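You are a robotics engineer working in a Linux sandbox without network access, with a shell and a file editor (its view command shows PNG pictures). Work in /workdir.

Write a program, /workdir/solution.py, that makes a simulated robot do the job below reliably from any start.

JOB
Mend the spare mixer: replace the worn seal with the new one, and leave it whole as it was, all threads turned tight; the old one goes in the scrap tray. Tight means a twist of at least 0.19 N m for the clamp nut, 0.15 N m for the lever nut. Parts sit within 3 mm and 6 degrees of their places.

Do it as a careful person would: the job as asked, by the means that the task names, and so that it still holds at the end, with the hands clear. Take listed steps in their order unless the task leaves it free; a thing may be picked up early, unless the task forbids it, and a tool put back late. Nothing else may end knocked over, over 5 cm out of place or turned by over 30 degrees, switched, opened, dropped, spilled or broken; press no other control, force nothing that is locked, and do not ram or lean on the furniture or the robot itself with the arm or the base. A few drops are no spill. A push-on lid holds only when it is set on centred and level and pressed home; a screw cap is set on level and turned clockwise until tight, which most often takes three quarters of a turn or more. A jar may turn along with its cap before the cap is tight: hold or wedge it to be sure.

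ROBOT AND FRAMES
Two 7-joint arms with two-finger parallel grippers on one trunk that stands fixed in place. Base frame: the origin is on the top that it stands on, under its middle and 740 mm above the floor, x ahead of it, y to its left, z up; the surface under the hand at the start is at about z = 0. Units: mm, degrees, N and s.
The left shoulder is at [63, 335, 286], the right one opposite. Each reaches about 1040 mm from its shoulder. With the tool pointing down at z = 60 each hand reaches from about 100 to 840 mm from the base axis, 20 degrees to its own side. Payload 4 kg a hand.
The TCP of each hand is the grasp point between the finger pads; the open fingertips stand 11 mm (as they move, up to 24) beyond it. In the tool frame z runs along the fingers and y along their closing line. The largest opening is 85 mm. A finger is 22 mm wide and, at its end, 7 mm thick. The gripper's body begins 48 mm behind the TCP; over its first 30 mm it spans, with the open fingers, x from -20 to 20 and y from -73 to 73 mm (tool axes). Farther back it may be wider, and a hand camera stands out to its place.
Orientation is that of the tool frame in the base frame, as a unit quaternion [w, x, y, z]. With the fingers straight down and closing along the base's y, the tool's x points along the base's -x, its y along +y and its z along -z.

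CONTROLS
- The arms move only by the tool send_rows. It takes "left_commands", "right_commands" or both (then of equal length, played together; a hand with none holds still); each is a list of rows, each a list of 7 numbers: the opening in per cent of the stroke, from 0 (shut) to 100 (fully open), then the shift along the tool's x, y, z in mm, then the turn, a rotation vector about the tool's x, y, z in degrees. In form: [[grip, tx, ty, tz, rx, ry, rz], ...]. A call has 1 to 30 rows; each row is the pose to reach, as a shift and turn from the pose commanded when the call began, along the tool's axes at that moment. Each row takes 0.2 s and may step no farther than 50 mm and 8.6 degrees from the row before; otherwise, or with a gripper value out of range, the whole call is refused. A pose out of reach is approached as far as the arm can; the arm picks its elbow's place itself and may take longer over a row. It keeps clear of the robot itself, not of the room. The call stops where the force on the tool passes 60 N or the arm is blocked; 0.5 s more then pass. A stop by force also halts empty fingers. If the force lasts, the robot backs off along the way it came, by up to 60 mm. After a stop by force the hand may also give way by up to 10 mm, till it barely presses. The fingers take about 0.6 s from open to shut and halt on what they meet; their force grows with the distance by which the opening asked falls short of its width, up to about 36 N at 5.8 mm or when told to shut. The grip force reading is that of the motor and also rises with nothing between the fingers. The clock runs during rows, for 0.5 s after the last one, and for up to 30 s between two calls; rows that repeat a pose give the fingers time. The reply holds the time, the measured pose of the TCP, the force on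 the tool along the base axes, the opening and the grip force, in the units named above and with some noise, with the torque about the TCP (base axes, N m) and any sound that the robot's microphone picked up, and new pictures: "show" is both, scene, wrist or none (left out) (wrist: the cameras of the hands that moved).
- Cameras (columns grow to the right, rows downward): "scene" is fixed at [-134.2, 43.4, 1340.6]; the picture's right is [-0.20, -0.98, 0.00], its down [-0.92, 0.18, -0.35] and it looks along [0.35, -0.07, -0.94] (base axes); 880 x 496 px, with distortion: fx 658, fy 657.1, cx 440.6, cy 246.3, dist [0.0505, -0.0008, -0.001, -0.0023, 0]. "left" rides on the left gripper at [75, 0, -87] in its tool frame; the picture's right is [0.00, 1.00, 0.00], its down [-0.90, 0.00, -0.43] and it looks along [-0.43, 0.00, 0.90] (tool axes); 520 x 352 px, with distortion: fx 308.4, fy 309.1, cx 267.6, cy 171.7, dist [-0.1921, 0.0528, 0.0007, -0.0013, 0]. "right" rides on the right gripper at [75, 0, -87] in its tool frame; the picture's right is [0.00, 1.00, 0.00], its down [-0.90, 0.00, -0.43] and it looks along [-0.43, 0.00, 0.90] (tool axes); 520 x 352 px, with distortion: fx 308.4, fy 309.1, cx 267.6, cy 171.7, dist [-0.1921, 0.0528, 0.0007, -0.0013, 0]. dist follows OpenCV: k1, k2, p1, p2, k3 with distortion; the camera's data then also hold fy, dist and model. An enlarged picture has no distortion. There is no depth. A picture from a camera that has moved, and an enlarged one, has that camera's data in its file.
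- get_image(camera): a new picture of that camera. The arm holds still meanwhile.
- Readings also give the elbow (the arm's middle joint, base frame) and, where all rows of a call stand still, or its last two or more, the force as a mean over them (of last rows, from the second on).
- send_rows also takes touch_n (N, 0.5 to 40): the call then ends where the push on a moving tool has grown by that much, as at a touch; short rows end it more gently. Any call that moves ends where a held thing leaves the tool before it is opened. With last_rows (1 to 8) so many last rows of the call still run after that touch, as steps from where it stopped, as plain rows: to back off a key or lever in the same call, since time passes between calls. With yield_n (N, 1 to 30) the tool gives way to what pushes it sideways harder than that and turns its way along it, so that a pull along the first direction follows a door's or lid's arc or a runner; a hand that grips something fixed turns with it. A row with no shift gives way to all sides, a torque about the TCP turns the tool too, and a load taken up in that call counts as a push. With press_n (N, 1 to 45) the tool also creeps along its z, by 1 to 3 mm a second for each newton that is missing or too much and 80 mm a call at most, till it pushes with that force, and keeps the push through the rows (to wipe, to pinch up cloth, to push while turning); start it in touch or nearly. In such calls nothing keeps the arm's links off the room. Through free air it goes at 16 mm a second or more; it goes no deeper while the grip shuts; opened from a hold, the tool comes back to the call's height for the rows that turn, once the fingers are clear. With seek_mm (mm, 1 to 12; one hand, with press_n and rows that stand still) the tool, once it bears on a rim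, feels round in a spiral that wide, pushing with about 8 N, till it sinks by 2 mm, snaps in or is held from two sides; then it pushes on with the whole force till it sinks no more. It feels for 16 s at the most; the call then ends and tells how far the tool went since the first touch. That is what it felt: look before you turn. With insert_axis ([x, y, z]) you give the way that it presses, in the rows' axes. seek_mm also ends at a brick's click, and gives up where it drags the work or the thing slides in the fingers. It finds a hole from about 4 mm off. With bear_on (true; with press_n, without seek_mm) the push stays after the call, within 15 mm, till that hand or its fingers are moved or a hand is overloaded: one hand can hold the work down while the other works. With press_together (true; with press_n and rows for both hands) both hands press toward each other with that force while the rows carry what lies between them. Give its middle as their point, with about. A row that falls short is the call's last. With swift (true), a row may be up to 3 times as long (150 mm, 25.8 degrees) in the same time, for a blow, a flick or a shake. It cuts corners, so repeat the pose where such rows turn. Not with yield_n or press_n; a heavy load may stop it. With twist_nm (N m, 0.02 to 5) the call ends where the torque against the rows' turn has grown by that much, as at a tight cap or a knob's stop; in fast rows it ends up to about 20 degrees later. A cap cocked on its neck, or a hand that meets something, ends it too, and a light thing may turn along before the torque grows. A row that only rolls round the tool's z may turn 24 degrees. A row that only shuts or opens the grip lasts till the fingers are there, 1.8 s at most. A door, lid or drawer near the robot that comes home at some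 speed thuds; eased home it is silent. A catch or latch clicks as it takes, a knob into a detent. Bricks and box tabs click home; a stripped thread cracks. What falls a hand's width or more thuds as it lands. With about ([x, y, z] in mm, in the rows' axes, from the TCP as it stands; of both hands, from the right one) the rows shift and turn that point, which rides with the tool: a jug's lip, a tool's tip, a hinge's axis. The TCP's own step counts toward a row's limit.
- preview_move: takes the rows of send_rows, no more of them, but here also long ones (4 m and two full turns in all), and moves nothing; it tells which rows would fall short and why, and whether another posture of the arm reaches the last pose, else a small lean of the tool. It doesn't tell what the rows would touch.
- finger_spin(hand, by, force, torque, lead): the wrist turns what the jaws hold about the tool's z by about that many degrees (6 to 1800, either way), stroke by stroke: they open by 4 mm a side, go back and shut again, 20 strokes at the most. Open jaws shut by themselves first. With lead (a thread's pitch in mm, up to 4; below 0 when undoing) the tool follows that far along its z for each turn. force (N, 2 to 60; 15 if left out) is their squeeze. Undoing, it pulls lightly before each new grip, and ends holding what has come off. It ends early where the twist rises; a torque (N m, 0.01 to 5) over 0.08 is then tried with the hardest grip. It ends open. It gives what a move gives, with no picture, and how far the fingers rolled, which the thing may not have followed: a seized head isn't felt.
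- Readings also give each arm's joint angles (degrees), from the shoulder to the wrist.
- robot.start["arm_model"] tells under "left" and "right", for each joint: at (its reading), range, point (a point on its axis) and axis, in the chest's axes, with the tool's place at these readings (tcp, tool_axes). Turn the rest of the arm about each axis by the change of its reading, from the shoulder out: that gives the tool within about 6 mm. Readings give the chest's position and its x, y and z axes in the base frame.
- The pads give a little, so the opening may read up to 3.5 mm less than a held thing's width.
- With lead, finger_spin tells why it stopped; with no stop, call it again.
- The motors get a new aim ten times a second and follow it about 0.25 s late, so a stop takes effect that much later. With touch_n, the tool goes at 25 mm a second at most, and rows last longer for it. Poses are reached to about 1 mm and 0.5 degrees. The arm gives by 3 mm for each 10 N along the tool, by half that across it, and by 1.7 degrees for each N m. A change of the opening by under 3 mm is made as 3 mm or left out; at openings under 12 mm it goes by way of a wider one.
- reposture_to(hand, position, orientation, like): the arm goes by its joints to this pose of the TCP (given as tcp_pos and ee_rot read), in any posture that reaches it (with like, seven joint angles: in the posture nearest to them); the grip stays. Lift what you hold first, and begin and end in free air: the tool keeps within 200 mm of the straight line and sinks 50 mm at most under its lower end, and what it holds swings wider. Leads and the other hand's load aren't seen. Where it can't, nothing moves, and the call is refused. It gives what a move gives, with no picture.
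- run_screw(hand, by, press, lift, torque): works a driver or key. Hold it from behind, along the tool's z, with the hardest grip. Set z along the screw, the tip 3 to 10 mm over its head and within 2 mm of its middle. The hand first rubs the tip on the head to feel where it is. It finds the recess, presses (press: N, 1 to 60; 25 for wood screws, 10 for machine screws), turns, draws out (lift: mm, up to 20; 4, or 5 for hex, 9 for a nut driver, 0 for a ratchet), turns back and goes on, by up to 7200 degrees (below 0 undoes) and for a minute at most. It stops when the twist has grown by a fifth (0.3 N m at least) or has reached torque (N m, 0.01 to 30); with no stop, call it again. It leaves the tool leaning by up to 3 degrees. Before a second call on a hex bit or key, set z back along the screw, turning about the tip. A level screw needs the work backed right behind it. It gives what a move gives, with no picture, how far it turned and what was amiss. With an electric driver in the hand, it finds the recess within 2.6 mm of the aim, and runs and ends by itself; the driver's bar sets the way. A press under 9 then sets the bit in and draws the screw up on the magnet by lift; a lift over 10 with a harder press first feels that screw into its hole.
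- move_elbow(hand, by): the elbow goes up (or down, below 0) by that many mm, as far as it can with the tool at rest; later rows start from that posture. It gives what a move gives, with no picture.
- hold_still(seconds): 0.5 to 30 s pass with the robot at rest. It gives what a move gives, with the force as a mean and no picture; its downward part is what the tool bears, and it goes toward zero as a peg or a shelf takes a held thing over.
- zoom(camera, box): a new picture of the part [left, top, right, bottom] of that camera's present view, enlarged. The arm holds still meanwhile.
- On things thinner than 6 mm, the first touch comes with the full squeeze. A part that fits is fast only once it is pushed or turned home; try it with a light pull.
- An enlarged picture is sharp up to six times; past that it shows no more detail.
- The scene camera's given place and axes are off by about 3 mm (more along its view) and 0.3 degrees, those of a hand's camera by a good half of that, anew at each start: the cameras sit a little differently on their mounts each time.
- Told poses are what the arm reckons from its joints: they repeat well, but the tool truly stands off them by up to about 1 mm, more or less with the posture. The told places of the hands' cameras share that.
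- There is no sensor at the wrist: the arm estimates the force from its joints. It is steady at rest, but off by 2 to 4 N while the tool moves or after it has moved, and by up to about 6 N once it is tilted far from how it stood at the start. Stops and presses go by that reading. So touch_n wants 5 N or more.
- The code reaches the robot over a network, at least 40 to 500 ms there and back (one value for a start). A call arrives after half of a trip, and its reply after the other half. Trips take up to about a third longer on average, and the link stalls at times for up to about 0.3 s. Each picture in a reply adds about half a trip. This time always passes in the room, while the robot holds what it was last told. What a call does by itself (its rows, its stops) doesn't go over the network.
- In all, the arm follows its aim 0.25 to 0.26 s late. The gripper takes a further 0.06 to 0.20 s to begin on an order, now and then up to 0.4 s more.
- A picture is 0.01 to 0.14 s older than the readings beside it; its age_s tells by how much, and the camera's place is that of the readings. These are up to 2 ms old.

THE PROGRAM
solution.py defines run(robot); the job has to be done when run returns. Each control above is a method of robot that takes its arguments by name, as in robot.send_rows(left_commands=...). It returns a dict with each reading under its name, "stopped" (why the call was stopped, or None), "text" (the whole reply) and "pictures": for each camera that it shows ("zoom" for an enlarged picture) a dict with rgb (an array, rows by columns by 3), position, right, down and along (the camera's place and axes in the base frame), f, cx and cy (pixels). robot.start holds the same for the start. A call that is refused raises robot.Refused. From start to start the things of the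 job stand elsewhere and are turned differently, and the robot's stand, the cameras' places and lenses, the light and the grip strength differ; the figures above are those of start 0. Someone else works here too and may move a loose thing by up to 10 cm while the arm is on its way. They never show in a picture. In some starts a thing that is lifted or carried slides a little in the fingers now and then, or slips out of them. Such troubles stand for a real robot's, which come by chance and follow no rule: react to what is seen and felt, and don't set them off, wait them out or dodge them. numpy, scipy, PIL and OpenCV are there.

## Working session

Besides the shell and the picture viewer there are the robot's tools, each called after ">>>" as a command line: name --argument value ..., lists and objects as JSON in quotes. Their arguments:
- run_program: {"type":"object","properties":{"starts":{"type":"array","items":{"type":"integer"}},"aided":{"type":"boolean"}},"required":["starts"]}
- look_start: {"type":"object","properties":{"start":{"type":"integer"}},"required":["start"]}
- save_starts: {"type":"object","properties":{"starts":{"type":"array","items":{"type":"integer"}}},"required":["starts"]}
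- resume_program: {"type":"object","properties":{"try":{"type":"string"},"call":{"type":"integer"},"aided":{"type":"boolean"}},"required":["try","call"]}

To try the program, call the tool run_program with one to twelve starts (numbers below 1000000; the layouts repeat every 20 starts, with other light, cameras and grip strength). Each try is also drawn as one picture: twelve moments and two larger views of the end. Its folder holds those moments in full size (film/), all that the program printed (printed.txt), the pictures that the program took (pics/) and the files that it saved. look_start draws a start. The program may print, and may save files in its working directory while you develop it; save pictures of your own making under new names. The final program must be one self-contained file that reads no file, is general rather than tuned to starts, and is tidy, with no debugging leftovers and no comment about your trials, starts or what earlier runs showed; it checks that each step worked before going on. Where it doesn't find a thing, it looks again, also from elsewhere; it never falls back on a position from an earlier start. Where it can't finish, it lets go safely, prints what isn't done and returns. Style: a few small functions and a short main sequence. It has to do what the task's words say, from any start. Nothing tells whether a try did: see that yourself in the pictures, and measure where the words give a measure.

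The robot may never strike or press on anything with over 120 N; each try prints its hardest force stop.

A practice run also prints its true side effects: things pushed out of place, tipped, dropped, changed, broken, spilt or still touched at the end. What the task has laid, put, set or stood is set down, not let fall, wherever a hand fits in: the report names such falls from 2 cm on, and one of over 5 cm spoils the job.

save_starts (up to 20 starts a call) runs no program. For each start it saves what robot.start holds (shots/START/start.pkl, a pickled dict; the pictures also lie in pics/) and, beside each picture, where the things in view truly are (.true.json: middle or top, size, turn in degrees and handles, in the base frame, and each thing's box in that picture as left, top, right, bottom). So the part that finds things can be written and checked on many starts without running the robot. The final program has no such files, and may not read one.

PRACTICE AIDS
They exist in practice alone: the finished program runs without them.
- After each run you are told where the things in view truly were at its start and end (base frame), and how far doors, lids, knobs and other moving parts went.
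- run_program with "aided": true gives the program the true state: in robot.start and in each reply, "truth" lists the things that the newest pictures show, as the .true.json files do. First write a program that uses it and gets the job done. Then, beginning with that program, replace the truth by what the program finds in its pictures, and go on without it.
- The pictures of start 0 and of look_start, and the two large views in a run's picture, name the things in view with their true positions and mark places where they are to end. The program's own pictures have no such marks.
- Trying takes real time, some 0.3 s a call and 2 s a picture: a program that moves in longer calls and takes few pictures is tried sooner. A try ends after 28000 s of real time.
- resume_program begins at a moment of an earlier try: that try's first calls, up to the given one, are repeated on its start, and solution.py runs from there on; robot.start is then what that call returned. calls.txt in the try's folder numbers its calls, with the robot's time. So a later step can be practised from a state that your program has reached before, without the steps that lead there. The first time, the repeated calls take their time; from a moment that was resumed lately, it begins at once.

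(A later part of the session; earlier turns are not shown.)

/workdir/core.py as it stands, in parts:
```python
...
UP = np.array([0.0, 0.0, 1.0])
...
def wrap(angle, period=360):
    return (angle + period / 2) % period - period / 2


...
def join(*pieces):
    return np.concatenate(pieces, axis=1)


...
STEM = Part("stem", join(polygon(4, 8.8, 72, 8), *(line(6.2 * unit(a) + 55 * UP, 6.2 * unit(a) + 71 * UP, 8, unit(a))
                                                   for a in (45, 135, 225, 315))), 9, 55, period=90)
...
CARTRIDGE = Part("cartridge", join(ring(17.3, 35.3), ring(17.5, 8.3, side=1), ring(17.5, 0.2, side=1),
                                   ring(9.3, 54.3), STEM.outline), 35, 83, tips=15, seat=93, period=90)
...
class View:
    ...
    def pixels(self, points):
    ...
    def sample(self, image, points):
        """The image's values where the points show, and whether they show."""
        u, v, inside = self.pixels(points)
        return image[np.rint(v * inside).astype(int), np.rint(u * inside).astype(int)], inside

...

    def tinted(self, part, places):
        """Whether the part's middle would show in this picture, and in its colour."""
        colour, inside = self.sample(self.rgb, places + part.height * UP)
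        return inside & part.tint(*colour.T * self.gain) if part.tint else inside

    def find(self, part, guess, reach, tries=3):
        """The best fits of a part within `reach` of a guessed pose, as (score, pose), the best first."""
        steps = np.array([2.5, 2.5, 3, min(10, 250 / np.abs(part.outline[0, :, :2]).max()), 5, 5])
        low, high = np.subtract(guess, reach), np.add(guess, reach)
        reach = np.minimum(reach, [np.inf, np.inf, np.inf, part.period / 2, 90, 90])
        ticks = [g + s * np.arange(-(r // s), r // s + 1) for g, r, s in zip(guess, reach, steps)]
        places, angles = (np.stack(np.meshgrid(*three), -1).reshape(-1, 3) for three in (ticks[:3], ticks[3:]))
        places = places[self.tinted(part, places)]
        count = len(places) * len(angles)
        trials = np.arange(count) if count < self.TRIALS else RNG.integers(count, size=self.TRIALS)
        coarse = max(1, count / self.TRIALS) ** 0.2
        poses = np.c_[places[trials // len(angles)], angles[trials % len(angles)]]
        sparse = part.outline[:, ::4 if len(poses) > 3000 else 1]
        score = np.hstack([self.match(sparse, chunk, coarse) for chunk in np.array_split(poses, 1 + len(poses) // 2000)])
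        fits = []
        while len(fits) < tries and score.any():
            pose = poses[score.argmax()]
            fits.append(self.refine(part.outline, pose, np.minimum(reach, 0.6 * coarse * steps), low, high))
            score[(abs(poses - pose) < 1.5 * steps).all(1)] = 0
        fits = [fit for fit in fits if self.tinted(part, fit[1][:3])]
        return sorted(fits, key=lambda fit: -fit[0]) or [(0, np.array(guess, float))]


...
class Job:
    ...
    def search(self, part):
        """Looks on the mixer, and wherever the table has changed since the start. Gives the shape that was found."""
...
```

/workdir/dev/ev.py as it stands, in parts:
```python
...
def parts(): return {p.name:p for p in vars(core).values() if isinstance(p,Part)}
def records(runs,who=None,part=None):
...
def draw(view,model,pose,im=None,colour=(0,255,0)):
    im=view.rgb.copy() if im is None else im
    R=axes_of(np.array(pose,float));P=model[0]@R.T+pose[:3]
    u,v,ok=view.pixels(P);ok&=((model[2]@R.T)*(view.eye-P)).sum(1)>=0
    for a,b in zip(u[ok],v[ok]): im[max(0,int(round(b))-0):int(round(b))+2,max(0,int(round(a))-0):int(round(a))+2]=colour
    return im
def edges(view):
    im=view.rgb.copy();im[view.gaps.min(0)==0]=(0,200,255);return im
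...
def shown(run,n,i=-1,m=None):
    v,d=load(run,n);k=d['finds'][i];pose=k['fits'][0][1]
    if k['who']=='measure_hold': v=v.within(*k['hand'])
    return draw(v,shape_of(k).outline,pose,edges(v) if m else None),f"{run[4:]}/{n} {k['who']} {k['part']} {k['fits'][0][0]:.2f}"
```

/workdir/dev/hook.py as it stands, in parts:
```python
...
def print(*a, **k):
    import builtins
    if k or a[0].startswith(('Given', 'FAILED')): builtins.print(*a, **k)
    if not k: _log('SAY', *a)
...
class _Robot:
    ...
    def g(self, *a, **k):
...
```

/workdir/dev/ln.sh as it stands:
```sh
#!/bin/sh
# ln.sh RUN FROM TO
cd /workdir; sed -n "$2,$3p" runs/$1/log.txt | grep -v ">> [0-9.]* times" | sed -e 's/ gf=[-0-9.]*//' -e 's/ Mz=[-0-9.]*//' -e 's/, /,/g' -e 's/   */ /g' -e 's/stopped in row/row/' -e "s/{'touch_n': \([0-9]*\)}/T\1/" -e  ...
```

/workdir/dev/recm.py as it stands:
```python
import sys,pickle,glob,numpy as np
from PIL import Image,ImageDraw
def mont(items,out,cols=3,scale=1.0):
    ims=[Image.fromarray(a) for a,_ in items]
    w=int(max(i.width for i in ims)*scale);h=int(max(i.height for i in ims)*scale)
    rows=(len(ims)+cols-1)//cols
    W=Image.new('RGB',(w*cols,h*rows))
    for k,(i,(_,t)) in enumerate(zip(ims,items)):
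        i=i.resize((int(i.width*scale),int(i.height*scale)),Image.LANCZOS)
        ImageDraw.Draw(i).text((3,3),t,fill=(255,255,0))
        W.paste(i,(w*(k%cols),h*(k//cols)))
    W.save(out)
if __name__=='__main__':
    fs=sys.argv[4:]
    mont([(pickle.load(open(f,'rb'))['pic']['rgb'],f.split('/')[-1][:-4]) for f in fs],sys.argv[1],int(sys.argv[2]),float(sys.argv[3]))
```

```bash
cd /workdir && W=170 dev/ln.sh 026_start202 222 245; echo ------; W=170 dev/ln.sh 026_start205 178 225
```

```text
 FIND 170 measure_hold worn seal [0.85,0.85,0.85] [ -0.3 0.5 -25. -127.9 2. 1.5] err=[-3. -0.5 -0.7] -0.9 tilt=1.0 0.8s
 FIND 170 measure_hold worn seal [0.86,0.86,0.86] [ 0.9 0.5 -23.5 -127.8 1.7 0.2] err=[-1.9 -0.1 0.8] -0.7 tilt=1.0 0.7s
 FIND 170 measure_hold worn seal [0.84,0.84,0.83] [ 1.5 0.5 -22.7 -127.8 1.2 -0.4] err=[-1.4 0.1 1.6] -0.8 tilt=1.0 0.7s
 FIND 170 measure_hold worn seal [0.82] [ 0.1 0.5 -24.7 -127.9 2.6 0. ] err=[-2.7 -0.3 -0.4] -0.9 tilt=1.0 0.3s
[171] set_down l p=[392.1,212.3,115.6] F=[0.8,-1.4,0.1] w=33.3 
[172] set_down l T7 p=[391.9,212.9,28.6] F=[-0.7,-1.3,0.7] w=33.3 STOP row 19 touch
[173] set_down l T7 p=[392.1,212.8,28.6] F=[-0.4,-0.6,0.7] w=33.3 STOP row 2 touch
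[174] release l p=[392.1,212.8,28.6] F=[0.0,-1.0,0.1] w=47.7 
[175] travel l p=[392.5,213.5,135.7] F=[0.0,0.0,-0.3] w=47.7 
[176] travel l p=[421.2,202.4,136.2] F=[0.0,0.4,0.0] w=85.2 
 FIND 177 spot scrap tray [0.0] [392.6 212.3 0. -68.2 0. 0. ] err=[-0.4 1.3 0. ] 89.8 tilt=0.0 0.0s
 FIND 177 spot scrap tray [0.5,0.46] [401. 191.1 0. -68. 0. 0. ] err=[ 8. -19.9 0. ] -90.0 tilt=0.0 2.6s
[178] travel l p=[420.4,201.9,136.2] F=[0.6,-0.1,-1.1] w=85.2 
 FIND 179 spot worn seal [0.75,0.75,0.75] [ 393.3 214.1 4. -104.6 0. 0. ] err=[-2.7 1.1 -0.5] 0.4 tilt=0.0 3.2s
 FIND 180 spot worn seal [0.85,0.85,0.74] [ 392.6 214.1 4. -105.5 0. 0. ] err=[-3.4 1.1 -0.5] -0.5 tilt=0.0 1.5s
SAY worn seal: the worn seal is not in the tray
== back_off worn seal call=180
[181] back_off l p=[420.5,202.3,161.1] F=[-0.8,-0.6,-0.2] w=85.2 
== pick worn seal call=181
[182] travel l p=[420.1,203.6,135.5] F=[1.5,0.1,-0.2] w=85.2 
 FIND 183 spot worn seal [0.77,0.77,0.77] [ 392.9 214.1 4. -107.4 0. 0. ] err=[-3.1 1.1 -0.5] -2.4 tilt=0.0 4.7s
 FIND 184 spot worn seal [0.87,0.87,0.86] [ 392.5 214. 4. -105.5 0. 0. ] err=[-3.5 1. -0.5] -0.5 tilt=0.0 0.5s
[185] travel l p=[392.4,213.6,136.3] F=[1.8,-1.3,-0.1] w=85.2 
------
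== take_off cartridge call=140
[141] travel l p=[463.8,208.7,211.4] F=[-1.9,-1.3,-1.7] w=48.8 
[142] travel l p=[376.9,-120.7,210.0] F=[-0.1,-0.3,-2.4] w=84.8 
[143] inspect l p=[378.2,-119.7,215.4] F=[-0.2,-0.1,-2.0] w=84.8 
 FIND 144 inspect cartridge [0.57,0.56,0.56] [ 376.9 -119.4 94.4 178.8 0. 0. ] err=[-1.1 0.6 0.9] -1.2 tilt=0.0 1.2s
[145] reach_down l p=[378.2,-119.7,215.3] F=[-0.2,-0.2,-1.9] w=48.8 
[146] reach_down l p=[377.7,-119.4,205.4] F=[-0.6,-0.5,0.0] w=48.8 
[147] reach_down l T7 p=[377.4,-120.0,130.3] F=[-1.4,-0.8,-0.9] w=48.8 
[148] close_on l p=[378.3,-119.8,131.3] F=[0.3,-0.3,0.0] w=34.8 
[149] take_off l p=[377.9,-119.7,151.3] F=[-0.9,-0.5,-2.8] w=34.8 
== park cartridge call=149
[150] travel l p=[519.8,190.6,154.2] F=[-1.2,-1.6,-1.9] w=34.8 
[151] set_down l p=[519.4,189.6,131.5] F=[-0.9,-0.3,-2.1] w=34.8 
 FIND 152 measure_hold cartridge [0.0] [ 0. 0. -38.3 -126. 0. 0. ] err=[0.5 0.7 0.7] -1.1 tilt=1.0 0.8s
[153] set_down l p=[519.3,189.8,129.5] F=[-0.7,0.0,-2.1] w=34.8 
[154] set_down l T7 p=[519.0,189.9,38.4] F=[-0.2,0.1,-0.2] w=34.8 STOP row 20 touch
[155] set_down l T7 p=[520.1,189.9,38.3] F=[0.6,-0.1,-0.9] w=34.8 STOP row 2 touch
[156] release l p=[520.0,190.2,38.2] F=[0.5,-0.1,-1.6] w=48.8 
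SAY cartridge: the cartridge was not seen in the fingers
== back_off cartridge call=156
[157] back_off l p=[520.6,190.5,161.2] F=[-1.0,-0.8,-2.6] w=48.8 
== recover cartridge call=157
== identify_on_mixer cartridge call=157
[158] travel l p=[378.6,-120.7,218.4] F=[-1.1,-1.1,-1.2] w=85.2 
[160] travel l p=[378.0,-119.7,219.5] F=[0.2,-1.1,-2.0] w=85.2 
 FIND 161 identify_on_mixer cartridge [0.31,0.3,0.29] [ 377.6 -120.8 91.5 185.2 -1.2 -2.9] err=[-142.4 -310.8 91. ] -29.8 tilt=0.0 3.4s
 FIND 161 identify_on_mixer cartridge [0.34,0.34,0.34] [ 386.1 -121.5 96.5 -3.7 -1.2 12.2] err=[-133.9 -311.5 96. ] -38.7 tilt=0.0 24.5s
[162] overlook l p=[377.7,-119.5,300.4] F=[-0.3,-2.1,-3.0] w=85.2 
[163] overlook l reposture_to p=[330.3,-130.2,360.4] F=[0.5,1.0,-2.3] w=85.2 
[164] overlook l p=[329.8,-130.0,358.9] F=[0.4,1.2,-1.5] w=85.2 
 CHANGES [(525,215),(370,230),(425,120),(360,75),(220,-5)] true [520.0,190.0,42.0] tilt 0
== identify cartridge call=165
[166] travel l p=[525.3,215.9,217.9] F=[-0.2,0.0,-1.2] w=85.2 
[168] travel l p=[525.2,215.0,219.2] F=[-1.0,-1.0,-1.5] w=85.2 
 FIND 169 identify cartridge [0.68,0.68,0.68] [518.7 190.4 4.3 38.5 0.2 0.1] err=[-1.3 0.4 3.8] 3.5 tilt=0.0 3.5s
 FIND 169 identify cartridge/1 [0.24,0.23,0.23] [512.9 194.9 3.3 147.9 1.5 2. ] err=[-7.1 4.9 2.8] -67.1 tilt=0.0 18.3s
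== pick cartridge call=169
[170] travel l p=[547.3,181.0,136.3] F=[-0.2,-0.5,-0.5] w=85.2 
 FIND 171 spot cartridge [0.53,0.53,0.53] [519.8 190.2 4.3 49. 0. 0. ] err=[-0.2 0.2 3.8] 14.0 tilt=0.0 2.4s
 FIND 172 spot cartridge [0.53,0.52,0.51] [519.9 189.7 4.3 32.6 0. 0. ] err=[-0.1 -0.3 3.8] -2.4 tilt=0.0 0.6s
[173] travel l p=[519.1,189.6,136.0] F=[-0.1,0.6,-0.7] w=85.2 
[174] pick l p=[519.9,189.3,126.9] F=[-0.7,0.9,-0.3] w=85.2 
```

```bash
cd /workdir && for d in runs/026*; do echo $d; grep "measure_hold cartridge\|measure_hold stem" $d/log.txt | cut -c1-150 | sed 's/  */ /g'; done
```

```text
runs/026_start200
 FIND 152 measure_hold cartridge [0.6, 0.6, 0.57] [ -2.7 -0.4 -40.4 -110. 0.4 -2.7] err=[-0.9 -1.1 -2.6] 2.7 tilt=1.0 0.7s
 FIND 152 measure_hold stem [0.66] [ -2.6 -0.6 -40.4 -107. 0.4 -2.7] 0.0s
 FIND 216 measure_hold cartridge [0.62, 0.6, 0.59] [ -1.2 0.6 -40.6 -114.2 0.1 -2.8] err=[-0.7 1.6 -3.6] 4.2 tilt=0.0 1.3s
 FIND 216 measure_hold stem [0.71] [ -1.3 0.4 -40.6 -112.7 0.1 -2.8] 0.1s
 FIND 221 measure_hold cartridge [0.58, 0.48, 0.43] [ -1.2 0.7 -45. -114.4 0.2 -1.6] err=[-1. 3.1 -1.6] 3.0 tilt=3.0 1.0s
 FIND 221 measure_hold stem [0.71] [ -1.3 0.6 -45. -112.7 0.2 -1.6] 0.0s
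runs/026_start201
 FIND 153 measure_hold cartridge [0.59, 0.59] [ -3. 1.2 -42.2 -116.2 0.3 -2.1] err=[-2.2 3.3 -3.3] 4.8 tilt=0.0 0.5s
 FIND 153 measure_hold stem [0.76] [ -3.1 1.3 -42.2 -116.5 0.3 -2.1] 0.1s
 FIND 226 measure_hold cartridge [0.6, 0.59] [ -2. 0.3 -41.4 -91.8 0.1 -1.5] err=[ 0.5 4.9 -2.8] 3.4 tilt=0.0 1.0s
 FIND 226 measure_hold stem [0.62] [ -2.3 0.3 -41.4 -93.7 0.1 -1.5] 0.1s
 FIND 231 measure_hold cartridge [0.6, 0.5] [ -1.5 0.4 -42.3 -95.4 0.3 -2. ] err=[ 0.7 5.7 -3.2] 0.1 tilt=2.0 0.8s
 FIND 231 measure_hold cartridge [0.0] [ -1.5 0.4 -41.4 -95.4 0.3 0. ] err=[ 0.7 5.6 -2.3] 0.1 tilt=2.0 0.2s
 FIND 231 measure_hold stem [0.62] [ -3. 0.6 -41.4 -95.2 0.3 0. ] 0.0s
runs/026_start202
 FIND 152 measure_hold cartridge [0.58, 0.58, 0.57] [ -0.8 0.3 -38.5 -123. 0. -0.1] err=[-2.7 -1.8 -0.8] 1.9 tilt=0.0 0.6s
 FIND 152 measure_hold cartridge [0.56] [ -0.3 0.2 -37.8 -122.5 -0. 0. ] err=[-2.2 -1.8 -0.1] 2.4 tilt=0.0 0.2s
 FIND 152 measure_hold stem [0.58] [ 0.1 0.5 -37.8 -125.5 -0. 0. ] 0.1s
 FIND 251 measure_hold cartridge [0.6, 0.6, 0.58] [ -2.3 -0.2 -40.3 -122.7 -0.3 -0.5] err=[-3. 3.3 -1.9] 1.0 tilt=0.0 0.6s
 FIND 251 measure_hold cartridge [0.5] [ -1.2 -0.5 -38.2 -122.4 -0.5 0. ] err=[-2.7 2.2 0.2] 1.2 tilt=0.0 0.2s
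 FIND 251 measure_hold stem [0.62] [ -0.3 -0.4 -38.2 -123.4 -0.5 0. ] 0.1s
runs/026_start203
 FIND 152 measure_hold cartridge [0.59, 0.59, 0.58] [ -2.1 1.4 -41.8 -110.9 0.1 -2.1] err=[-2.3 2.3 -3.7] 3.4 tilt=1.0 0.8s
 FIND 152 measure_hold stem [0.66] [ -2.1 1.3 -41.8 -110.4 0.1 -2.1] 0.0s
 FIND 212 measure_hold cartridge [0.58, 0.58, 0.57] [ -2. 1.1 -41.3 -112.7 0.4 -2.3] err=[-1.1 3.4 -2.6] 4.8 tilt=0.0 0.8s
 FIND 212 measure_hold stem [0.71] [ -2. 1. -41.3 -111.1 0.4 -2.3] 0.0s
 FIND 217 measure_hold cartridge [0.6, 0.59, 0.48] [ -1.8 1.3 -41.2 -112.9 0.3 -2.4] err=[-1.3 4.3 -2.9] 4.6 tilt=2.0 1.0s
 FIND 217 measure_hold cartridge [0.45, 0.45] [ -4.2 1.4 -41.3 -113. 0.3 0. ] err=[-2.4 6.3 -2.9] 4.5 tilt=2.0 0.4s
 FIND 217 measure_hold stem [0.77] [ -5. 1.4 -41.3 -113.7 0.3 0. ] 0.1s
runs/026_start204
 FIND 152 measure_hold cartridge [0.61, 0.61, 0.6] [ -1.9 0.8 -38.9 -114.4 -0.4 0.6] err=[-1. 0.3 -0.8] 0.5 tilt=1.0 0.5s
 FIND 152 measure_hold cartridge [0.57] [ -1.4 0.7 -38.7 -115.4 -0.6 0. ] err=[-0.5 0.3 -0.6] -0.6 tilt=1.0 0.1s
 FIND 152 measure_hold stem [0.72] [ -1.1 0.8 -38.7 -116.3 -0.6 0. ] 0.0s
 FIND 212 measure_hold cartridge [0.58, 0.57, 0.38] [ -2.4 1.3 -40.7 -120.1 0. -1.4] err=[-1.1 3. -3.2] 3.3 tilt=0.0 1.5s
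 FIND 212 measure_hold cartridge [0.54] [ -1.5 1. -38.3 -121.7 -0.3 0. ] err=[-0.9 2.2 -0.8] 1.8 tilt=0.0 0.3s
 FIND 212 measure_hold stem [0.68] [ -1.2 1.1 -38.3 -122.4 -0.3 0. ] 0.0s
runs/026_start205
 FIND 152 measure_hold cartridge [0.0] [ 0. 0. -38.3 -126. 0. 0. ] err=[0.5 0.7 0.7] -1.1 tilt=1.0 0.8s
 FIND 182 measure_hold cartridge [0.57, 0.57, 0.54] [ -2.2 -0.1 -44.8 51. 0.2 -1. ] err=[-3.1 1. -2.5] 3.3 tilt=0.0 0.7s
 FIND 182 measure_hold stem [0.6] [ -2.2 0. -44.8 49.8 0.2 -1. ] 0.0s
 FIND 242 measure_hold cartridge [0.55, 0.55, 0.41] [ 1.5 0.8 -41.1 14.8 0.1 -2.1] err=[ 1.5 -0.8 -3. ] -4.9 tilt=0.0 0.5s
 FIND 242 measure_hold stem [0.7] [ 1.3 0.8 -41.1 15.3 0.1 -2.1] 0.0s
runs/026_start206
 FIND 152 measure_hold cartridge [0.0] [ 0. 0. -38.2 -124.7 0. 0. ] err=[0.7 0.5 0.2] -1.0 tilt=0.0 0.7s
 FIND 182 measure_hold cartridge [0.58, 0.57, 0.56] [ -2.2 -1. -43.5 -50. 0.4 -0.5] err=[-2.1 -0.6 -1.5] -3.9 tilt=0.0 1.3s
 FIND 182 measure_hold stem [0.55] [ -2.8 -1.1 -43.5 -49.2 0.4 -0.5] 0.1s
 FIND 242 measure_hold cartridge [0.62, 0.62, 0.62] [ 0.6 0.1 -41.1 -65.4 -0.1 -2.2] err=[ 1.1 0.6 -2.3] -6.2 tilt=0.0 0.5s
 FIND 242 measure_hold cartridge [0.0] [ 0.6 0.1 -38.7 -65.4 -0.1 0. ] err=[1. 0.6 0.1] -6.2 tilt=0.0 0.0s
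 FIND 242 measure_hold stem [0.69] [ 0.8 -0.2 -38.7 -60.1 -0.1 0. ] 0.1s
 FIND 247 measure_hold cartridge [0.57, 0.51, 0.51] [ -0.1 0.1 -41.4 -64.8 0.1 -2.2] err=[ 1. 0.4 -3.2] -5.6 tilt=0.0 0.5s
 FIND 247 measure_hold stem [0.63] [ -0.2 -0. -41.4 -63.4 0.1 -2.2] 0.0s
 FIND 249 measure_hold cartridge [0.59, 0.59] [ -0.2 0.3 -41.3 -64. 0.1 -1.9] err=[ 0.9 -0. -3. ] -4.7 tilt=0.0 0.6s
 FIND 249 measure_hold cartridge [0.0] [ -0.2 0.3 -41.4 -64. 0.1 0. ] err=[ 0.9 -0. -3.1] -4.7 tilt=0.0 0.2s
 FIND 249 measure_hold stem [0.61] [ -2.2 0.3 -41.4 -63.9 0.1 0. ] 0.0s
 FIND 251 measure_hold cartridge [0.0] [ 0. 0. -41.4 -63.9 0. 0. ] err=[ 1. 0.1 -2.2] -4.9 tilt=1.0 0.5s
 FIND 256 measure_hold cartridge [0.0] [ 0. 0. -41.4 26.1 0. 0. ] err=[-1.7 -0.3 -3.2] -4.9 tilt=0.0 1.0s
 FIND 286 measure_hold cartridge [0.63, 0.62, 0.61] [ -1. 1. -43.1 19.9 0.3 -0.7] err=[ 1.2 -1.3 -1. ] -1.0 tilt=0.0 0.4s
 FIND 286 measure_hold stem [0.76] [ -1. 1. -43.1 19.8 0.3 -0.7] 0.0s
 FIND 291 measure_hold cartridge [0.6, 0.59, 0.53] [ -1.6 1.3 -44.2 20.4 -0.1 -1. ] err=[ 2.6 -1. -1.5] -0.3 tilt=1.0 0.4s
 FIND 291 measure_hold cartridge [0.57] [ -1.3 1.2 -43.1 21.7 -0.1 0. ] err=[ 2.3 -0.9 -0.5] 0.9 tilt=1.0 0.1s
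 FIND 291 measure_hold stem [0.71] [ -1.7 1.2 -43.1 22.4 -0.1 0. ] 0.0s
runs/026_start207
 FIND 181 measure_hold cartridge [0.62, 0.61, 0.58] [ -2.5 -0.7 -41.1 -119.3 0.3 -2.1] err=[-3.2 -0.1 -3.4] 5.4 tilt=0.0 0.8s
 FIND 181 measure_hold stem [0.72] [ -2.4 -0.7 -41.1 -119.2 0.3 -2.1] 0.1s
 FIND 241 measure_hold cartridge [0.64, 0.63, 0.63] [ -0.5 -0.6 -37.5 -93.8 0.2 0.4] err=[-0.7 0.5 0.2] -0.2 tilt=0.0 0.5s
 FIND 241 measure_hold cartridge [0.63] [ -0.7 -0.7 -37.9 -93.1 0.2 0. ] err=[-0.8 0.6 -0.2] 0.5 tilt=0.0 0.1s
 FIND 241 measure_hold stem [0.74] [ -0.6 -0.7 -37.9 -93.1 0.2 0. ] 0.0s
 FIND 246 measure_hold cartridge [0.62, 0.61, 0.48] [ -1.4 -0.6 -39.9 -90.3 0.4 0. ] err=[-0.1 1.6 -1.6] 3.4 tilt=1.0 0.6s
 FIND 246 measure_hold cartridge [0.53, 0.49] [ 0.5 0.3 -37.9 -89.3 1.3 0. ] err=[ 0.8 -0.3 0.4] 4.3 tilt=1.0 0.3s
 FIND 246 measure_hold stem [0.62] [ 0.9 0.3 -37.9 -89.8 1.3 0. ] 0.0s
runs/026_start208
 FIND 152 measure_hold cartridge [0.55] [ -4.2 0.5 -42.9 -105.2 0.3 -2.5] err=[-1.8 3.2 -4. ] 3.7 tilt=0.0 0.7s
 FIND 152 measure_hold stem [0.7] [ -4.2 0.5 -42.9 -105.7 0.3 -2.5] 0.0s
 FIND 212 measure_hold cartridge [0.62, 0.6, 0.59] [ -0.4 -0.7 -40. -105.4 -0.2 -0.4] err=[-0.6 2.3 -1.4] 0.5 tilt=0.0 2.6s
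 FIND 212 measure_hold cartridge [0.0] [ -0.4 -0.7 -38.3 -105.4 -0.2 0. ] err=[-0.6 2.3 0.3] 0.5 tilt=0.0 0.8s
 FIND 212 measure_hold stem [0.69] [ 1.3 -0.6 -38.3 -106.2 -0.2 0. ] 0.1s
runs/026_start209
 FIND 152 measure_hold cartridge [0.58, 0.54, 0.53] [ -3.5 1.4 -42.3 -117.8 0.4 -2.2] err=[-4.2 2.1 -3.7] 5.1 tilt=0.0 0.6s
 FIND 152 measure_hold stem [0.7] [ -3.5 1.4 -42.3 -117.9 0.4 -2.2] 0.1s
 FIND 212 measure_hold cartridge [0.59, 0.58, 0.58] [ -2.3 0.9 -40.2 -120.3 -0. -1.7] err=[-1.2 4. -2.6] 5.2 tilt=0.0 0.9s
 FIND 212 measure_hold cartridge [0.54] [ -2. 0.7 -38.5 -120.2 -0.3 0. ] err=[-1.2 3.6 -0.9] 5.2 tilt=0.0 0.2s
 FIND 212 measure_hold stem [0.62] [ -2.2 0.9 -38.5 -123.7 -0.3 0. ] 0.1s
 FIND 217 measure_hold cartridge [0.55, 0.53, 0.44] [ -2.2 0.7 -39.7 -121.9 -0.1 -0.4] err=[-1.3 4.4 -1.3] 4.0 tilt=1.0 2.2s
 FIND 217 measure_hold cartridge [0.5] [ -1.6 0.7 -38.5 -121.9 -0. 0. ] err=[-1. 3.8 -0.1] 4.1 tilt=1.0 0.4s
 FIND 217 measure_hold stem [0.64] [ -1.1 1. -38.5 -124.7 -0. 0. ] 0.1s
```

```bash
cd /workdir/dev && cat ev.py && cat hold.py | head -40
```

```text
import sys;sys.path[:0]=['/workdir','/workdir/dev']
import core
from core import *
import pickle,glob,time
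from recm import mont
np.set_printoptions(precision=1,suppress=True,linewidth=200)
def parts(): return {p.name:p for p in vars(core).values() if isinstance(p,Part)}
def records(runs,who=None,part=None):
    for f in sorted(sum((glob.glob(f'/workdir/runs/{r}*/rec/*.pkl') for r in runs.split(',')),[])):
        d=pickle.load(open(f,'rb'))
        for k in d.get('finds',[]):
            if (who is None or k['who'] in who) and (part is None or k['part'] in part):
                k=dict(k);k['id']=f.split('/')[-3].replace('_start',':')+'/'+f[-7:-4];k['pic']=d['pic'];k['truth']=d['truth']
                v=View(d['pic'],np.zeros(3));v.eye,v.axes=k['eye'],k['axes'];k['view']=v
                t=k['true']
                if t is not None:
                    t=np.r_[t[:4],0,0]
                    if k['who']=='measure_hold':
                        p,H=k['hand'];t[:3]=(t[:3]-p)@H;t[3]=wrap(t[3]-bearing(H[:,0]))
                k['t']=t
                yield k
def draw(view,model,pose,im=None,colour=(0,255,0)):
    im=view.rgb.copy() if im is None else im
    R=axes_of(np.array(pose,float));P=model[0]@R.T+pose[:3]
    u,v,ok=view.pixels(P);ok&=((model[2]@R.T)*(view.eye-P)).sum(1)>=0
    for a,b in zip(u[ok],v[ok]): im[max(0,int(round(b))-0):int(round(b))+2,max(0,int(round(a))-0):int(round(a))+2]=colour
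    return im
def edges(view):
    im=view.rgb.copy();im[view.gaps.min(0)==0]=(0,200,255);return im
def load(run,n):
    d=pickle.load(open(glob.glob(f'/workdir/runs/{run}*/rec/{n:03d}.pkl')[0],'rb'));return View(d['pic'],d['mount']),d
def shape_of(k):
    p=parts()[k['part']];return FALLEN[p][k['shape']-1] if k.get('shape') else p
def shown(run,n,i=-1,m=None):
    v,d=load(run,n);k=d['finds'][i];pose=k['fits'][0][1]
    if k['who']=='measure_hold': v=v.within(*k['hand'])
    return draw(v,shape_of(k).outline,pose,edges(v) if m else None),f"{run[4:]}/{n} {k['who']} {k['part']} {k['fits'][0][0]:.2f}"
import sys,glob,re
for f in sorted(sum((glob.glob(f'/workdir/runs/{r}*/log.txt') for r in sys.argv[1:]),[])):
    last={};out=[];step=''
    for l in open(f):
        if l.startswith('=='): step=l[3:].split(' t=')[0]
        m=re.match(r'  FIND (\d+) measure_hold ([a-z ]+) \[([^\]]*)\] \[([^\]]*)\] (err=\[([^\]]*)\] (\S+) tilt=(\S+))?',l)
        if m: last[m[1]]=(step,m[2],m[3].split(',')[0],m[4].split(),(m[6] or '').split(),m[7],m[8])
    print(f.split('/')[-2])
    for n,(st,p,s,q,e,ey,t) in last.items(): print(f"  {st[:18]:18} {s:5}",' '.join(f'{float(x):6.1f}' for x in q),' |',' '.join(f'{float(x):4.1f}' for x in e),ey,t)
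```

```bash
cd /workdir/dev && cat recm.py | head -20; python3 -c "
from ev import *
L=[shown('026_start205',152,0),shown('026_start206',251,0),shown('026_start202',177,1,1),shown('026_start200',216,0),shown('026_start202',170,-1),shown('026_start209',212,0)]
mont([a for a,b in L],[b for a,b in L],3) if 0 else mont(L)
" 2>&1 | tail -3
```

```text
import sys,pickle,glob,numpy as np
from PIL import Image,ImageDraw
def mont(items,out,cols=3,scale=1.0):
    ims=[Image.fromarray(a) for a,_ in items]
    w=int(max(i.width for i in ims)*scale);h=int(max(i.height for i in ims)*scale)
    rows=(len(ims)+cols-1)//cols
    W=Image.new('RGB',(w*cols,h*rows))
    for k,(i,(_,t)) in enumerate(zip(ims,items)):
        i=i.resize((int(i.width*scale),int(i.height*scale)),Image.LANCZOS)
        ImageDraw.Draw(i).text((3,3),t,fill=(255,255,0))
        W.paste(i,(w*(k%cols),h*(k//cols)))
    W.save(out)
if __name__=='__main__':
    fs=sys.argv[4:]
    mont([(pickle.load(open(f,'rb'))['pic']['rgb'],f.split('/')[-1][:-4]) for f in fs],sys.argv[1],int(sys.argv[2]),float(sys.argv[3]))
    mont([a for a,b in L],[b for a,b in L],3) if 0 else mont(L)
                                                        ~~~~^^^
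TypeError: mont() missing 1 required positional argument: 'out'
```

```bash
cd /workdir/dev && python3 -c "
from ev import *
L=[shown('026_start205',152,0),shown('026_start206',251,0),shown('026_start202',177,1,1),shown('026_start200',216,0),shown('026_start202',170,-1),shown('026_start209',212,0)]
print([a.shape for a,b in L])
import cv2
L=[(cv2.resize(a,(520,352),interpolation=cv2.INTER_AREA),b) for a,b in L]
mont(L,'/tmp/m.png',3)
" 2>&1 | tail -3
```

```text
[(353, 520, 3), (353, 520, 3), (352, 520, 3), (353, 520, 3), (353, 520, 3), (353, 520, 3)]
```

View /tmp/m.png

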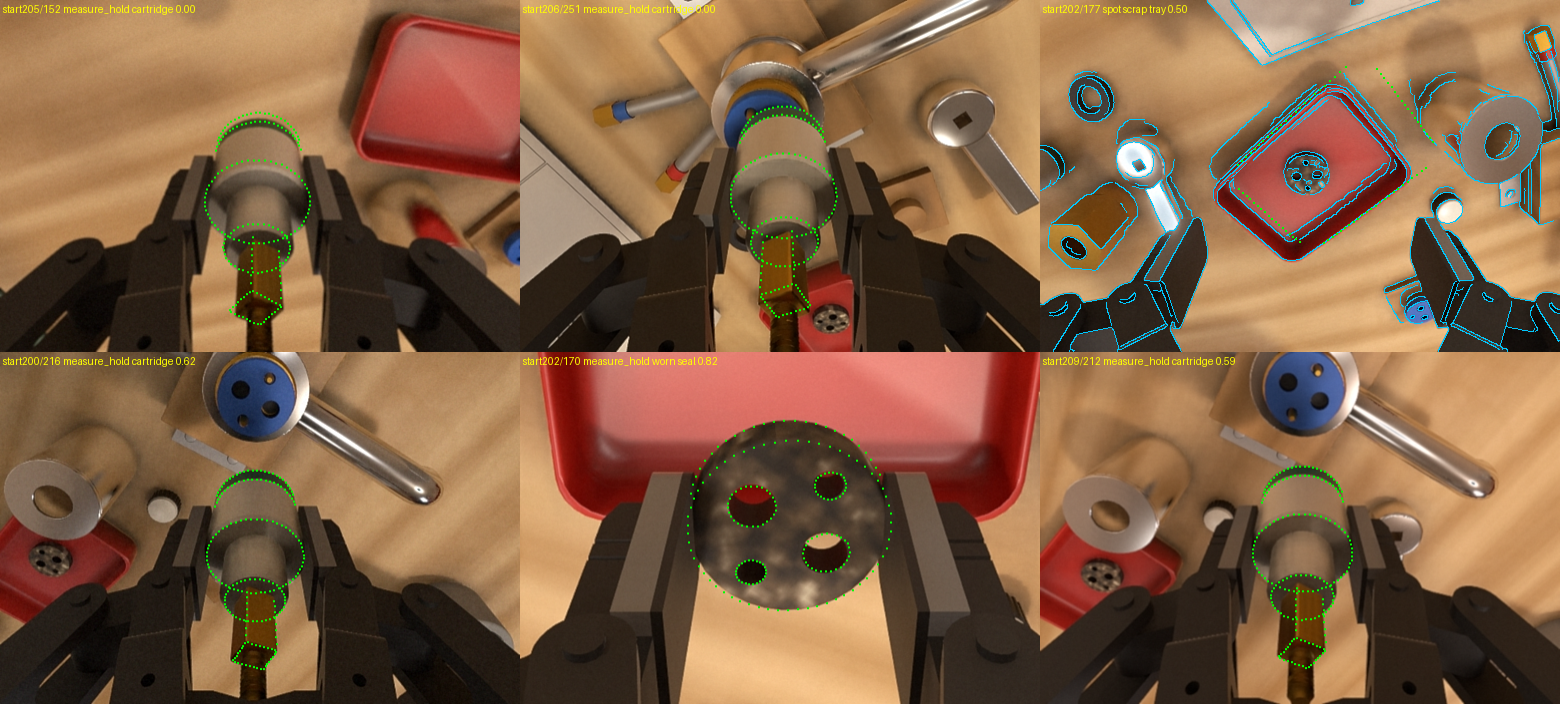

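```bash
cd /workdir && python3 - <<'E'
s=open('core.py').read()
old=s[s.index("    def tinted(self, part, places):"):s.index("    def find(self, part, guess, reach, tries=3):")]
new='''    def tinted(self, part, places):
        """Whether the part would show in this picture, with its colour at or near its middle."""
        if not part.tint:
            return self.pixels(places + part.height / 2 * UP)[2]
        samples = [self.sample(self.rgb, places + [x * part.width, 0, part.height]) for x in (-0.2, 0, 0.2)]
        return np.any([inside & part.tint(*colour.T * self.gain) for colour, inside in samples], 0)

'''
s=s.replace(old,new)
open('core.py','w').write(s)
E
for d in runs/026*; do awk -v d=$d '/^== move/{sub(/ t=.*/,"");step=substr($0,9)} /seek_mm/{print d, NR, step}' $d/log.txt; done
python3 - <<'E'
import glob,re
# per put_on: the stops while lowering
for f in sorted(glob.glob('/workdir/runs/026*/log.txt')):
    step='';out={}
    for l in open(f):
        if l.startswith('== move'): step=l[8:].split(' t=')[0]
        if 'put_on' in step and ' slide_on ' in l and l.startswith('['):
            z=float(re.search(r'p=\[[^,]*, [^,]*, ([^\]]*)\]',l)[1]); out.setdefault(step[:-7],[]).append(('S' if 'seek_mm' in l else '')+f'{z:.0f}')
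    print(f.split('/')[-2][-3:],' | '.join(k[:5]+' '+','.join(v) for k,v in out.items()))
E
```

```text
runs/026_start200 264 new seal put_on
runs/026_start203 293 cartridge put_on
runs/026_start205 505 lever nut put_on
runs/026_start206 333 cartridge put_on
runs/026_start206 340 cartridge put_on
runs/026_start206 399 cartridge put_on
runs/026_start207 334 cartridge put_on
runs/026_start209 292 cartridge put_on
200 new s 118,116,114,114,S110 | cartr 137,137 | thrus 154,154 | clamp 141,141 | cover 137,137 | lever 173,173 | lever 198,198
201 new s 110,110 | cartr 137,137 | thrus 154,154 | clamp 141,141 | cover 137,137 | lever 173,173 | lever 199,199
202 new s 114,114 | cartr 132,132 | thrus 155,155 | clamp 147,147 | cover 137,137 | lever 172,172 | lever 198,198
203 new s 111,111 | cartr 138,138,S131 | thrus 154,154 | clamp 141,141 | cover 137,137 | lever 173,173 | lever 198,198
204 new s 110,110 | cartr 132,132 | thrus 154,154 | clamp 142,142 | cover 197,138,138 | lever 173,173 | lever 198,198
205 new s 110,110 | cartr 132,132 | thrus 154,154 | clamp 141,141 | cover 137,137 | lever 174,174 | lever 201,201,S198
206 new s 110,110 | cartr 138,138,S138,S138,140,140,S136 | thrus 155,155 | clamp 141,141 | cover 137,137 | lever 172,172 | lever 198,198
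207 new s 110,110 | cartr 137,137,S131 | thrus 155,155 | clamp 140,140 | cover 137,137 | lever 172,172 | lever 199,199
208 new s 111,111 | cartr 131,131 | thrus 155,155 | clamp 140,140 | cover 141,141 | lever 173,173 | lever 198,198
209 new s 110,110 | cartr 137,137,S132 | thrus 154,154 | clamp 141,141 | cover 137,137 | lever 173,173 | lever 199,199
```

```bash
cd /workdir/dev && cat > h2.py <<'E'
from ev import *
import sys
seen=set()
for k in records(sys.argv[1],['measure_hold'],[sys.argv[2]]):
    if k['id'] in seen: continue
    seen.add(k['id']); part=parts()[k['part']]; v=k['view']; g=k['guess']
    s,p=v.find(part,g,k['reach'])[0]; p0=p.copy()
    if abs(p[2]-g[2])<2.5 and abs(p[5])<2.5: p=v.find(part,[*p[:2],g[2],*p[3:5],0],[3,1,0,2,1,0])[0][1]
    y=v.find(STEM,p,[2,2,0,15,0,0])[0][1][3] if part is CARTRIDGE else p[3]
    t=k['t']
    print(k['id'][4:],f'{s:.2f} g={g[2]:.1f}',p0,'->',p[:3],'err',p[:3]-t[:3],f'{wrap(y-t[3],90):.1f}', k['true'][4])
E
python3 h2.py 026 cartridge
```

```text
200/152 0.60 g=-37.9 [  -2.7   -0.4  -40.4 -110.     0.4   -2.6] -> [ -2.7  -0.4 -40.4] err [-1.1 -1.  -2.5] 5.6 1.0
200/216 0.62 g=-37.7 [  -1.     0.4  -39.2 -114.5   -0.1   -1.6] -> [ -0.7   0.5 -37.7] err [-1.2  0.1 -0.7] 2.7 0.0
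200/221 0.57 g=-40.6 [  -1.2    0.7  -45.  -114.4    0.3   -1.7] -> [ -1.2   0.7 -45. ] err [-3.1  0.7 -1.8] 4.6 3.0
201/153 0.60 g=-39.2 [  -3.     1.2  -42.3 -116.2    0.2   -2.2] -> [ -3.    1.2 -42.3] err [-3.9  1.1 -3.3] 4.3 0.0
201/226 0.60 g=-38.6 [ -2.1   0.3 -41.5 -91.7   0.1  -1.6] -> [ -2.1   0.3 -41.5] err [-4.9  0.4 -2.9] 1.4 0.0
201/231 0.60 g=-41.4 [ -0.6  -0.  -40.  -94.9  -0.2  -0.3] -> [ -1.4   0.1 -41.4] err [-5.5  0.3 -2.4] 0.1 2.0
202/152 0.58 g=-37.8 [  -0.7    0.2  -38.  -123.1   -0.1    0.3] -> [ -0.3   0.2 -37.8] err [-2.5 -1.4 -0.1] -0.6 0.0
202/251 0.59 g=-38.2 [  -2.4   -0.2  -40.5 -122.5   -0.3   -0.5] -> [ -1.2  -0.4 -38.2] err [-3.2 -1.3  0.2] 0.3 0.0
203/152 0.59 g=-38.8 [  -2.     1.4  -41.7 -110.9    0.1   -2.1] -> [ -2.    1.4 -41.7] err [-2.9  1.4 -3.6] 3.8 1.0
203/212 0.58 g=-38.3 [  -1.9    0.9  -41.  -114.6    0.1   -1.9] -> [ -1.9   0.9 -41. ] err [-3.4  0.5 -2.3] 3.3 0.0
203/217 0.59 g=-41.3 [  -1.7    1.3  -41.  -112.9    0.2   -2.3] -> [ -4.2   1.4 -41.3] err [-6.6  1.1 -3.2] 3.8 2.0
204/152 0.62 g=-38.7 [  -1.9    0.8  -38.9 -114.5   -0.4    0.6] -> [ -1.4   0.7 -38.7] err [-0.5  0.4 -0.6] -1.2 1.0
204/212 0.57 g=-38.3 [  -2.4    1.2  -40.8 -120.    -0.1   -1.6] -> [ -1.5   1.  -38.3] err [-2.3  0.3 -0.8] 1.1 0.0
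205/152 0.57 g=-38.3 [  -3.4   -0.2  -40.7 -123.8    0.4   -1.3] -> [ -2.4   0.2 -38.3] err [-2.2  1.   0.7] -1.3 1.0
205/182 0.58 g=-38.2 [ -2.2  -0.1 -44.8  51.    0.2  -1. ] -> [ -2.2  -0.1 -44.8] err [-3.3 -0.1 -2.5] 2.2 0.0
205/242 0.55 g=-38.1 [  1.5   0.8 -41.1  14.9   0.1  -2.2] -> [  1.5   0.8 -41.1] err [-1.7  0.3 -3. ] -4.4 0.0
206/152 0.63 g=-38.2 [  -3.2   -1.2  -40.4 -118.     0.2   -1.4] -> [ -2.4  -1.1 -38.2] err [-1.7 -0.6  0.2] 3.8 0.0
206/182 0.57 g=-38.2 [ -2.5  -1.  -45.1 -51.1   0.4  -2.5] -> [ -2.5  -1.  -45.1] err [-2.5 -0.6 -3.1] -2.9 0.0
206/242 0.62 g=-38.7 [  0.6   0.1 -41.  -65.7  -0.1  -2.1] -> [  1.    0.1 -38.7] err [-0.7  0.6  0.1] -0.8 0.0
206/247 0.57 g=-38.7 [ -0.1   0.2 -41.4 -65.    0.2  -2.2] -> [ -0.1   0.2 -41.4] err [-0.9  0.7 -3.2] -4.3 0.0
206/249 0.60 g=-41.4 [ -0.1   0.3 -41.4 -64.1   0.1  -1.9] -> [ -2.1  -0.5 -41.4] err [-2.3 -0.1 -3.1] -5.3 0.0
206/251 0.57 g=-41.4 [  0.2   0.2 -40.3 -61.2   0.   -0.7] -> [ -0.4   0.2 -41.4] err [-1.1  1.  -2.2] -5.0 1.0
206/256 0.62 g=-41.4 [ -1.6  -1.1 -40.4  29.2   0.1  -1. ] -> [ -3.5  -1.9 -41.4] err [-5.2 -2.2 -3.2] -2.3 0.0
206/286 0.63 g=-38.3 [ -1.    1.  -43.   19.9   0.3  -0.7] -> [ -1.   1. -43.] err [-1.5  0.9 -0.9] -1.0 0.0
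206/291 0.59 g=-43.1 [ -1.6   1.3 -44.1  20.6  -0.1  -0.9] -> [ -1.5   1.3 -43.1] err [-2.6  0.3 -0.5] 0.2 1.0
207/181 0.62 g=-38.5 [  -2.2   -0.8  -40.4 -119.7    0.2   -1.5] -> [ -1.7  -0.7 -38.5] err [-2.3 -0.7 -0.8] 5.2 0.0
207/241 0.64 g=-37.9 [ -0.5  -0.6 -37.5 -93.9   0.3   0.4] -> [ -0.7  -0.7 -37.9] err [-0.6 -0.8 -0.2] 0.5 0.0
207/246 0.61 g=-37.9 [ -1.1  -0.6 -38.9 -95.3   0.2   0.6] -> [ -0.5  -0.7 -37.9] err [-0.7 -0.2  0.4] 5.3 1.0
208/152 0.57 g=-38.5 [  -3.8    0.6  -41.2 -108.8    0.2   -1.1] -> [ -3.8   0.6 -41.2] err [-3.2  0.8 -2.3] 0.7 0.0
208/212 0.62 g=-38.3 [  -0.3   -0.7  -39.8 -105.5   -0.2   -0.3] -> [  0.8  -0.8 -38.3] err [-1.2 -0.2  0.3] -0.6 0.0
209/152 0.57 g=-38.5 [  -3.4    1.4  -42.3 -117.8    0.4   -2.3] -> [ -3.4   1.4 -42.3] err [-4.4  1.4 -3.7] 5.1 0.0
209/212 0.59 g=-38.5 [  -2.3    0.9  -40.1 -120.4   -0.1   -1.7] -> [ -2.    0.7 -38.5] err [-3.7  0.7 -0.9] 2.0 0.0
209/217 0.55 g=-38.5 [  -2.2    0.7  -39.7 -122.    -0.1   -0.4] -> [ -1.5   0.5 -38.5] err [-3.7  0.8 -0.1] 1.4 1.0
```

```bash
cd /workdir/dev && python3 -c "
from ev import *
L=[]
for k in records('026',['measure_hold'],['cartridge']):
    if k['id'][4:] in ('201/226','209/152','206/242') and k['id'] not in [b for a,b in L[::2]]:
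        v=k['view'];t=k['t'].copy();t[2]=k['guess'][2]
        c=lambda im:cv2.resize(im[90:353,170:350],None,fx=2.8,fy=2.8,interpolation=cv2.INTER_CUBIC)
        L+=[(c(v.rgb),k['id']),(c(draw(v,CARTRIDGE.outline,t,edges(v))),str(t))]
mont(L[::2]+L[1::2],'/tmp/m.png',3)
" 2>&1 | tail -3
```

```text
(no output)
```

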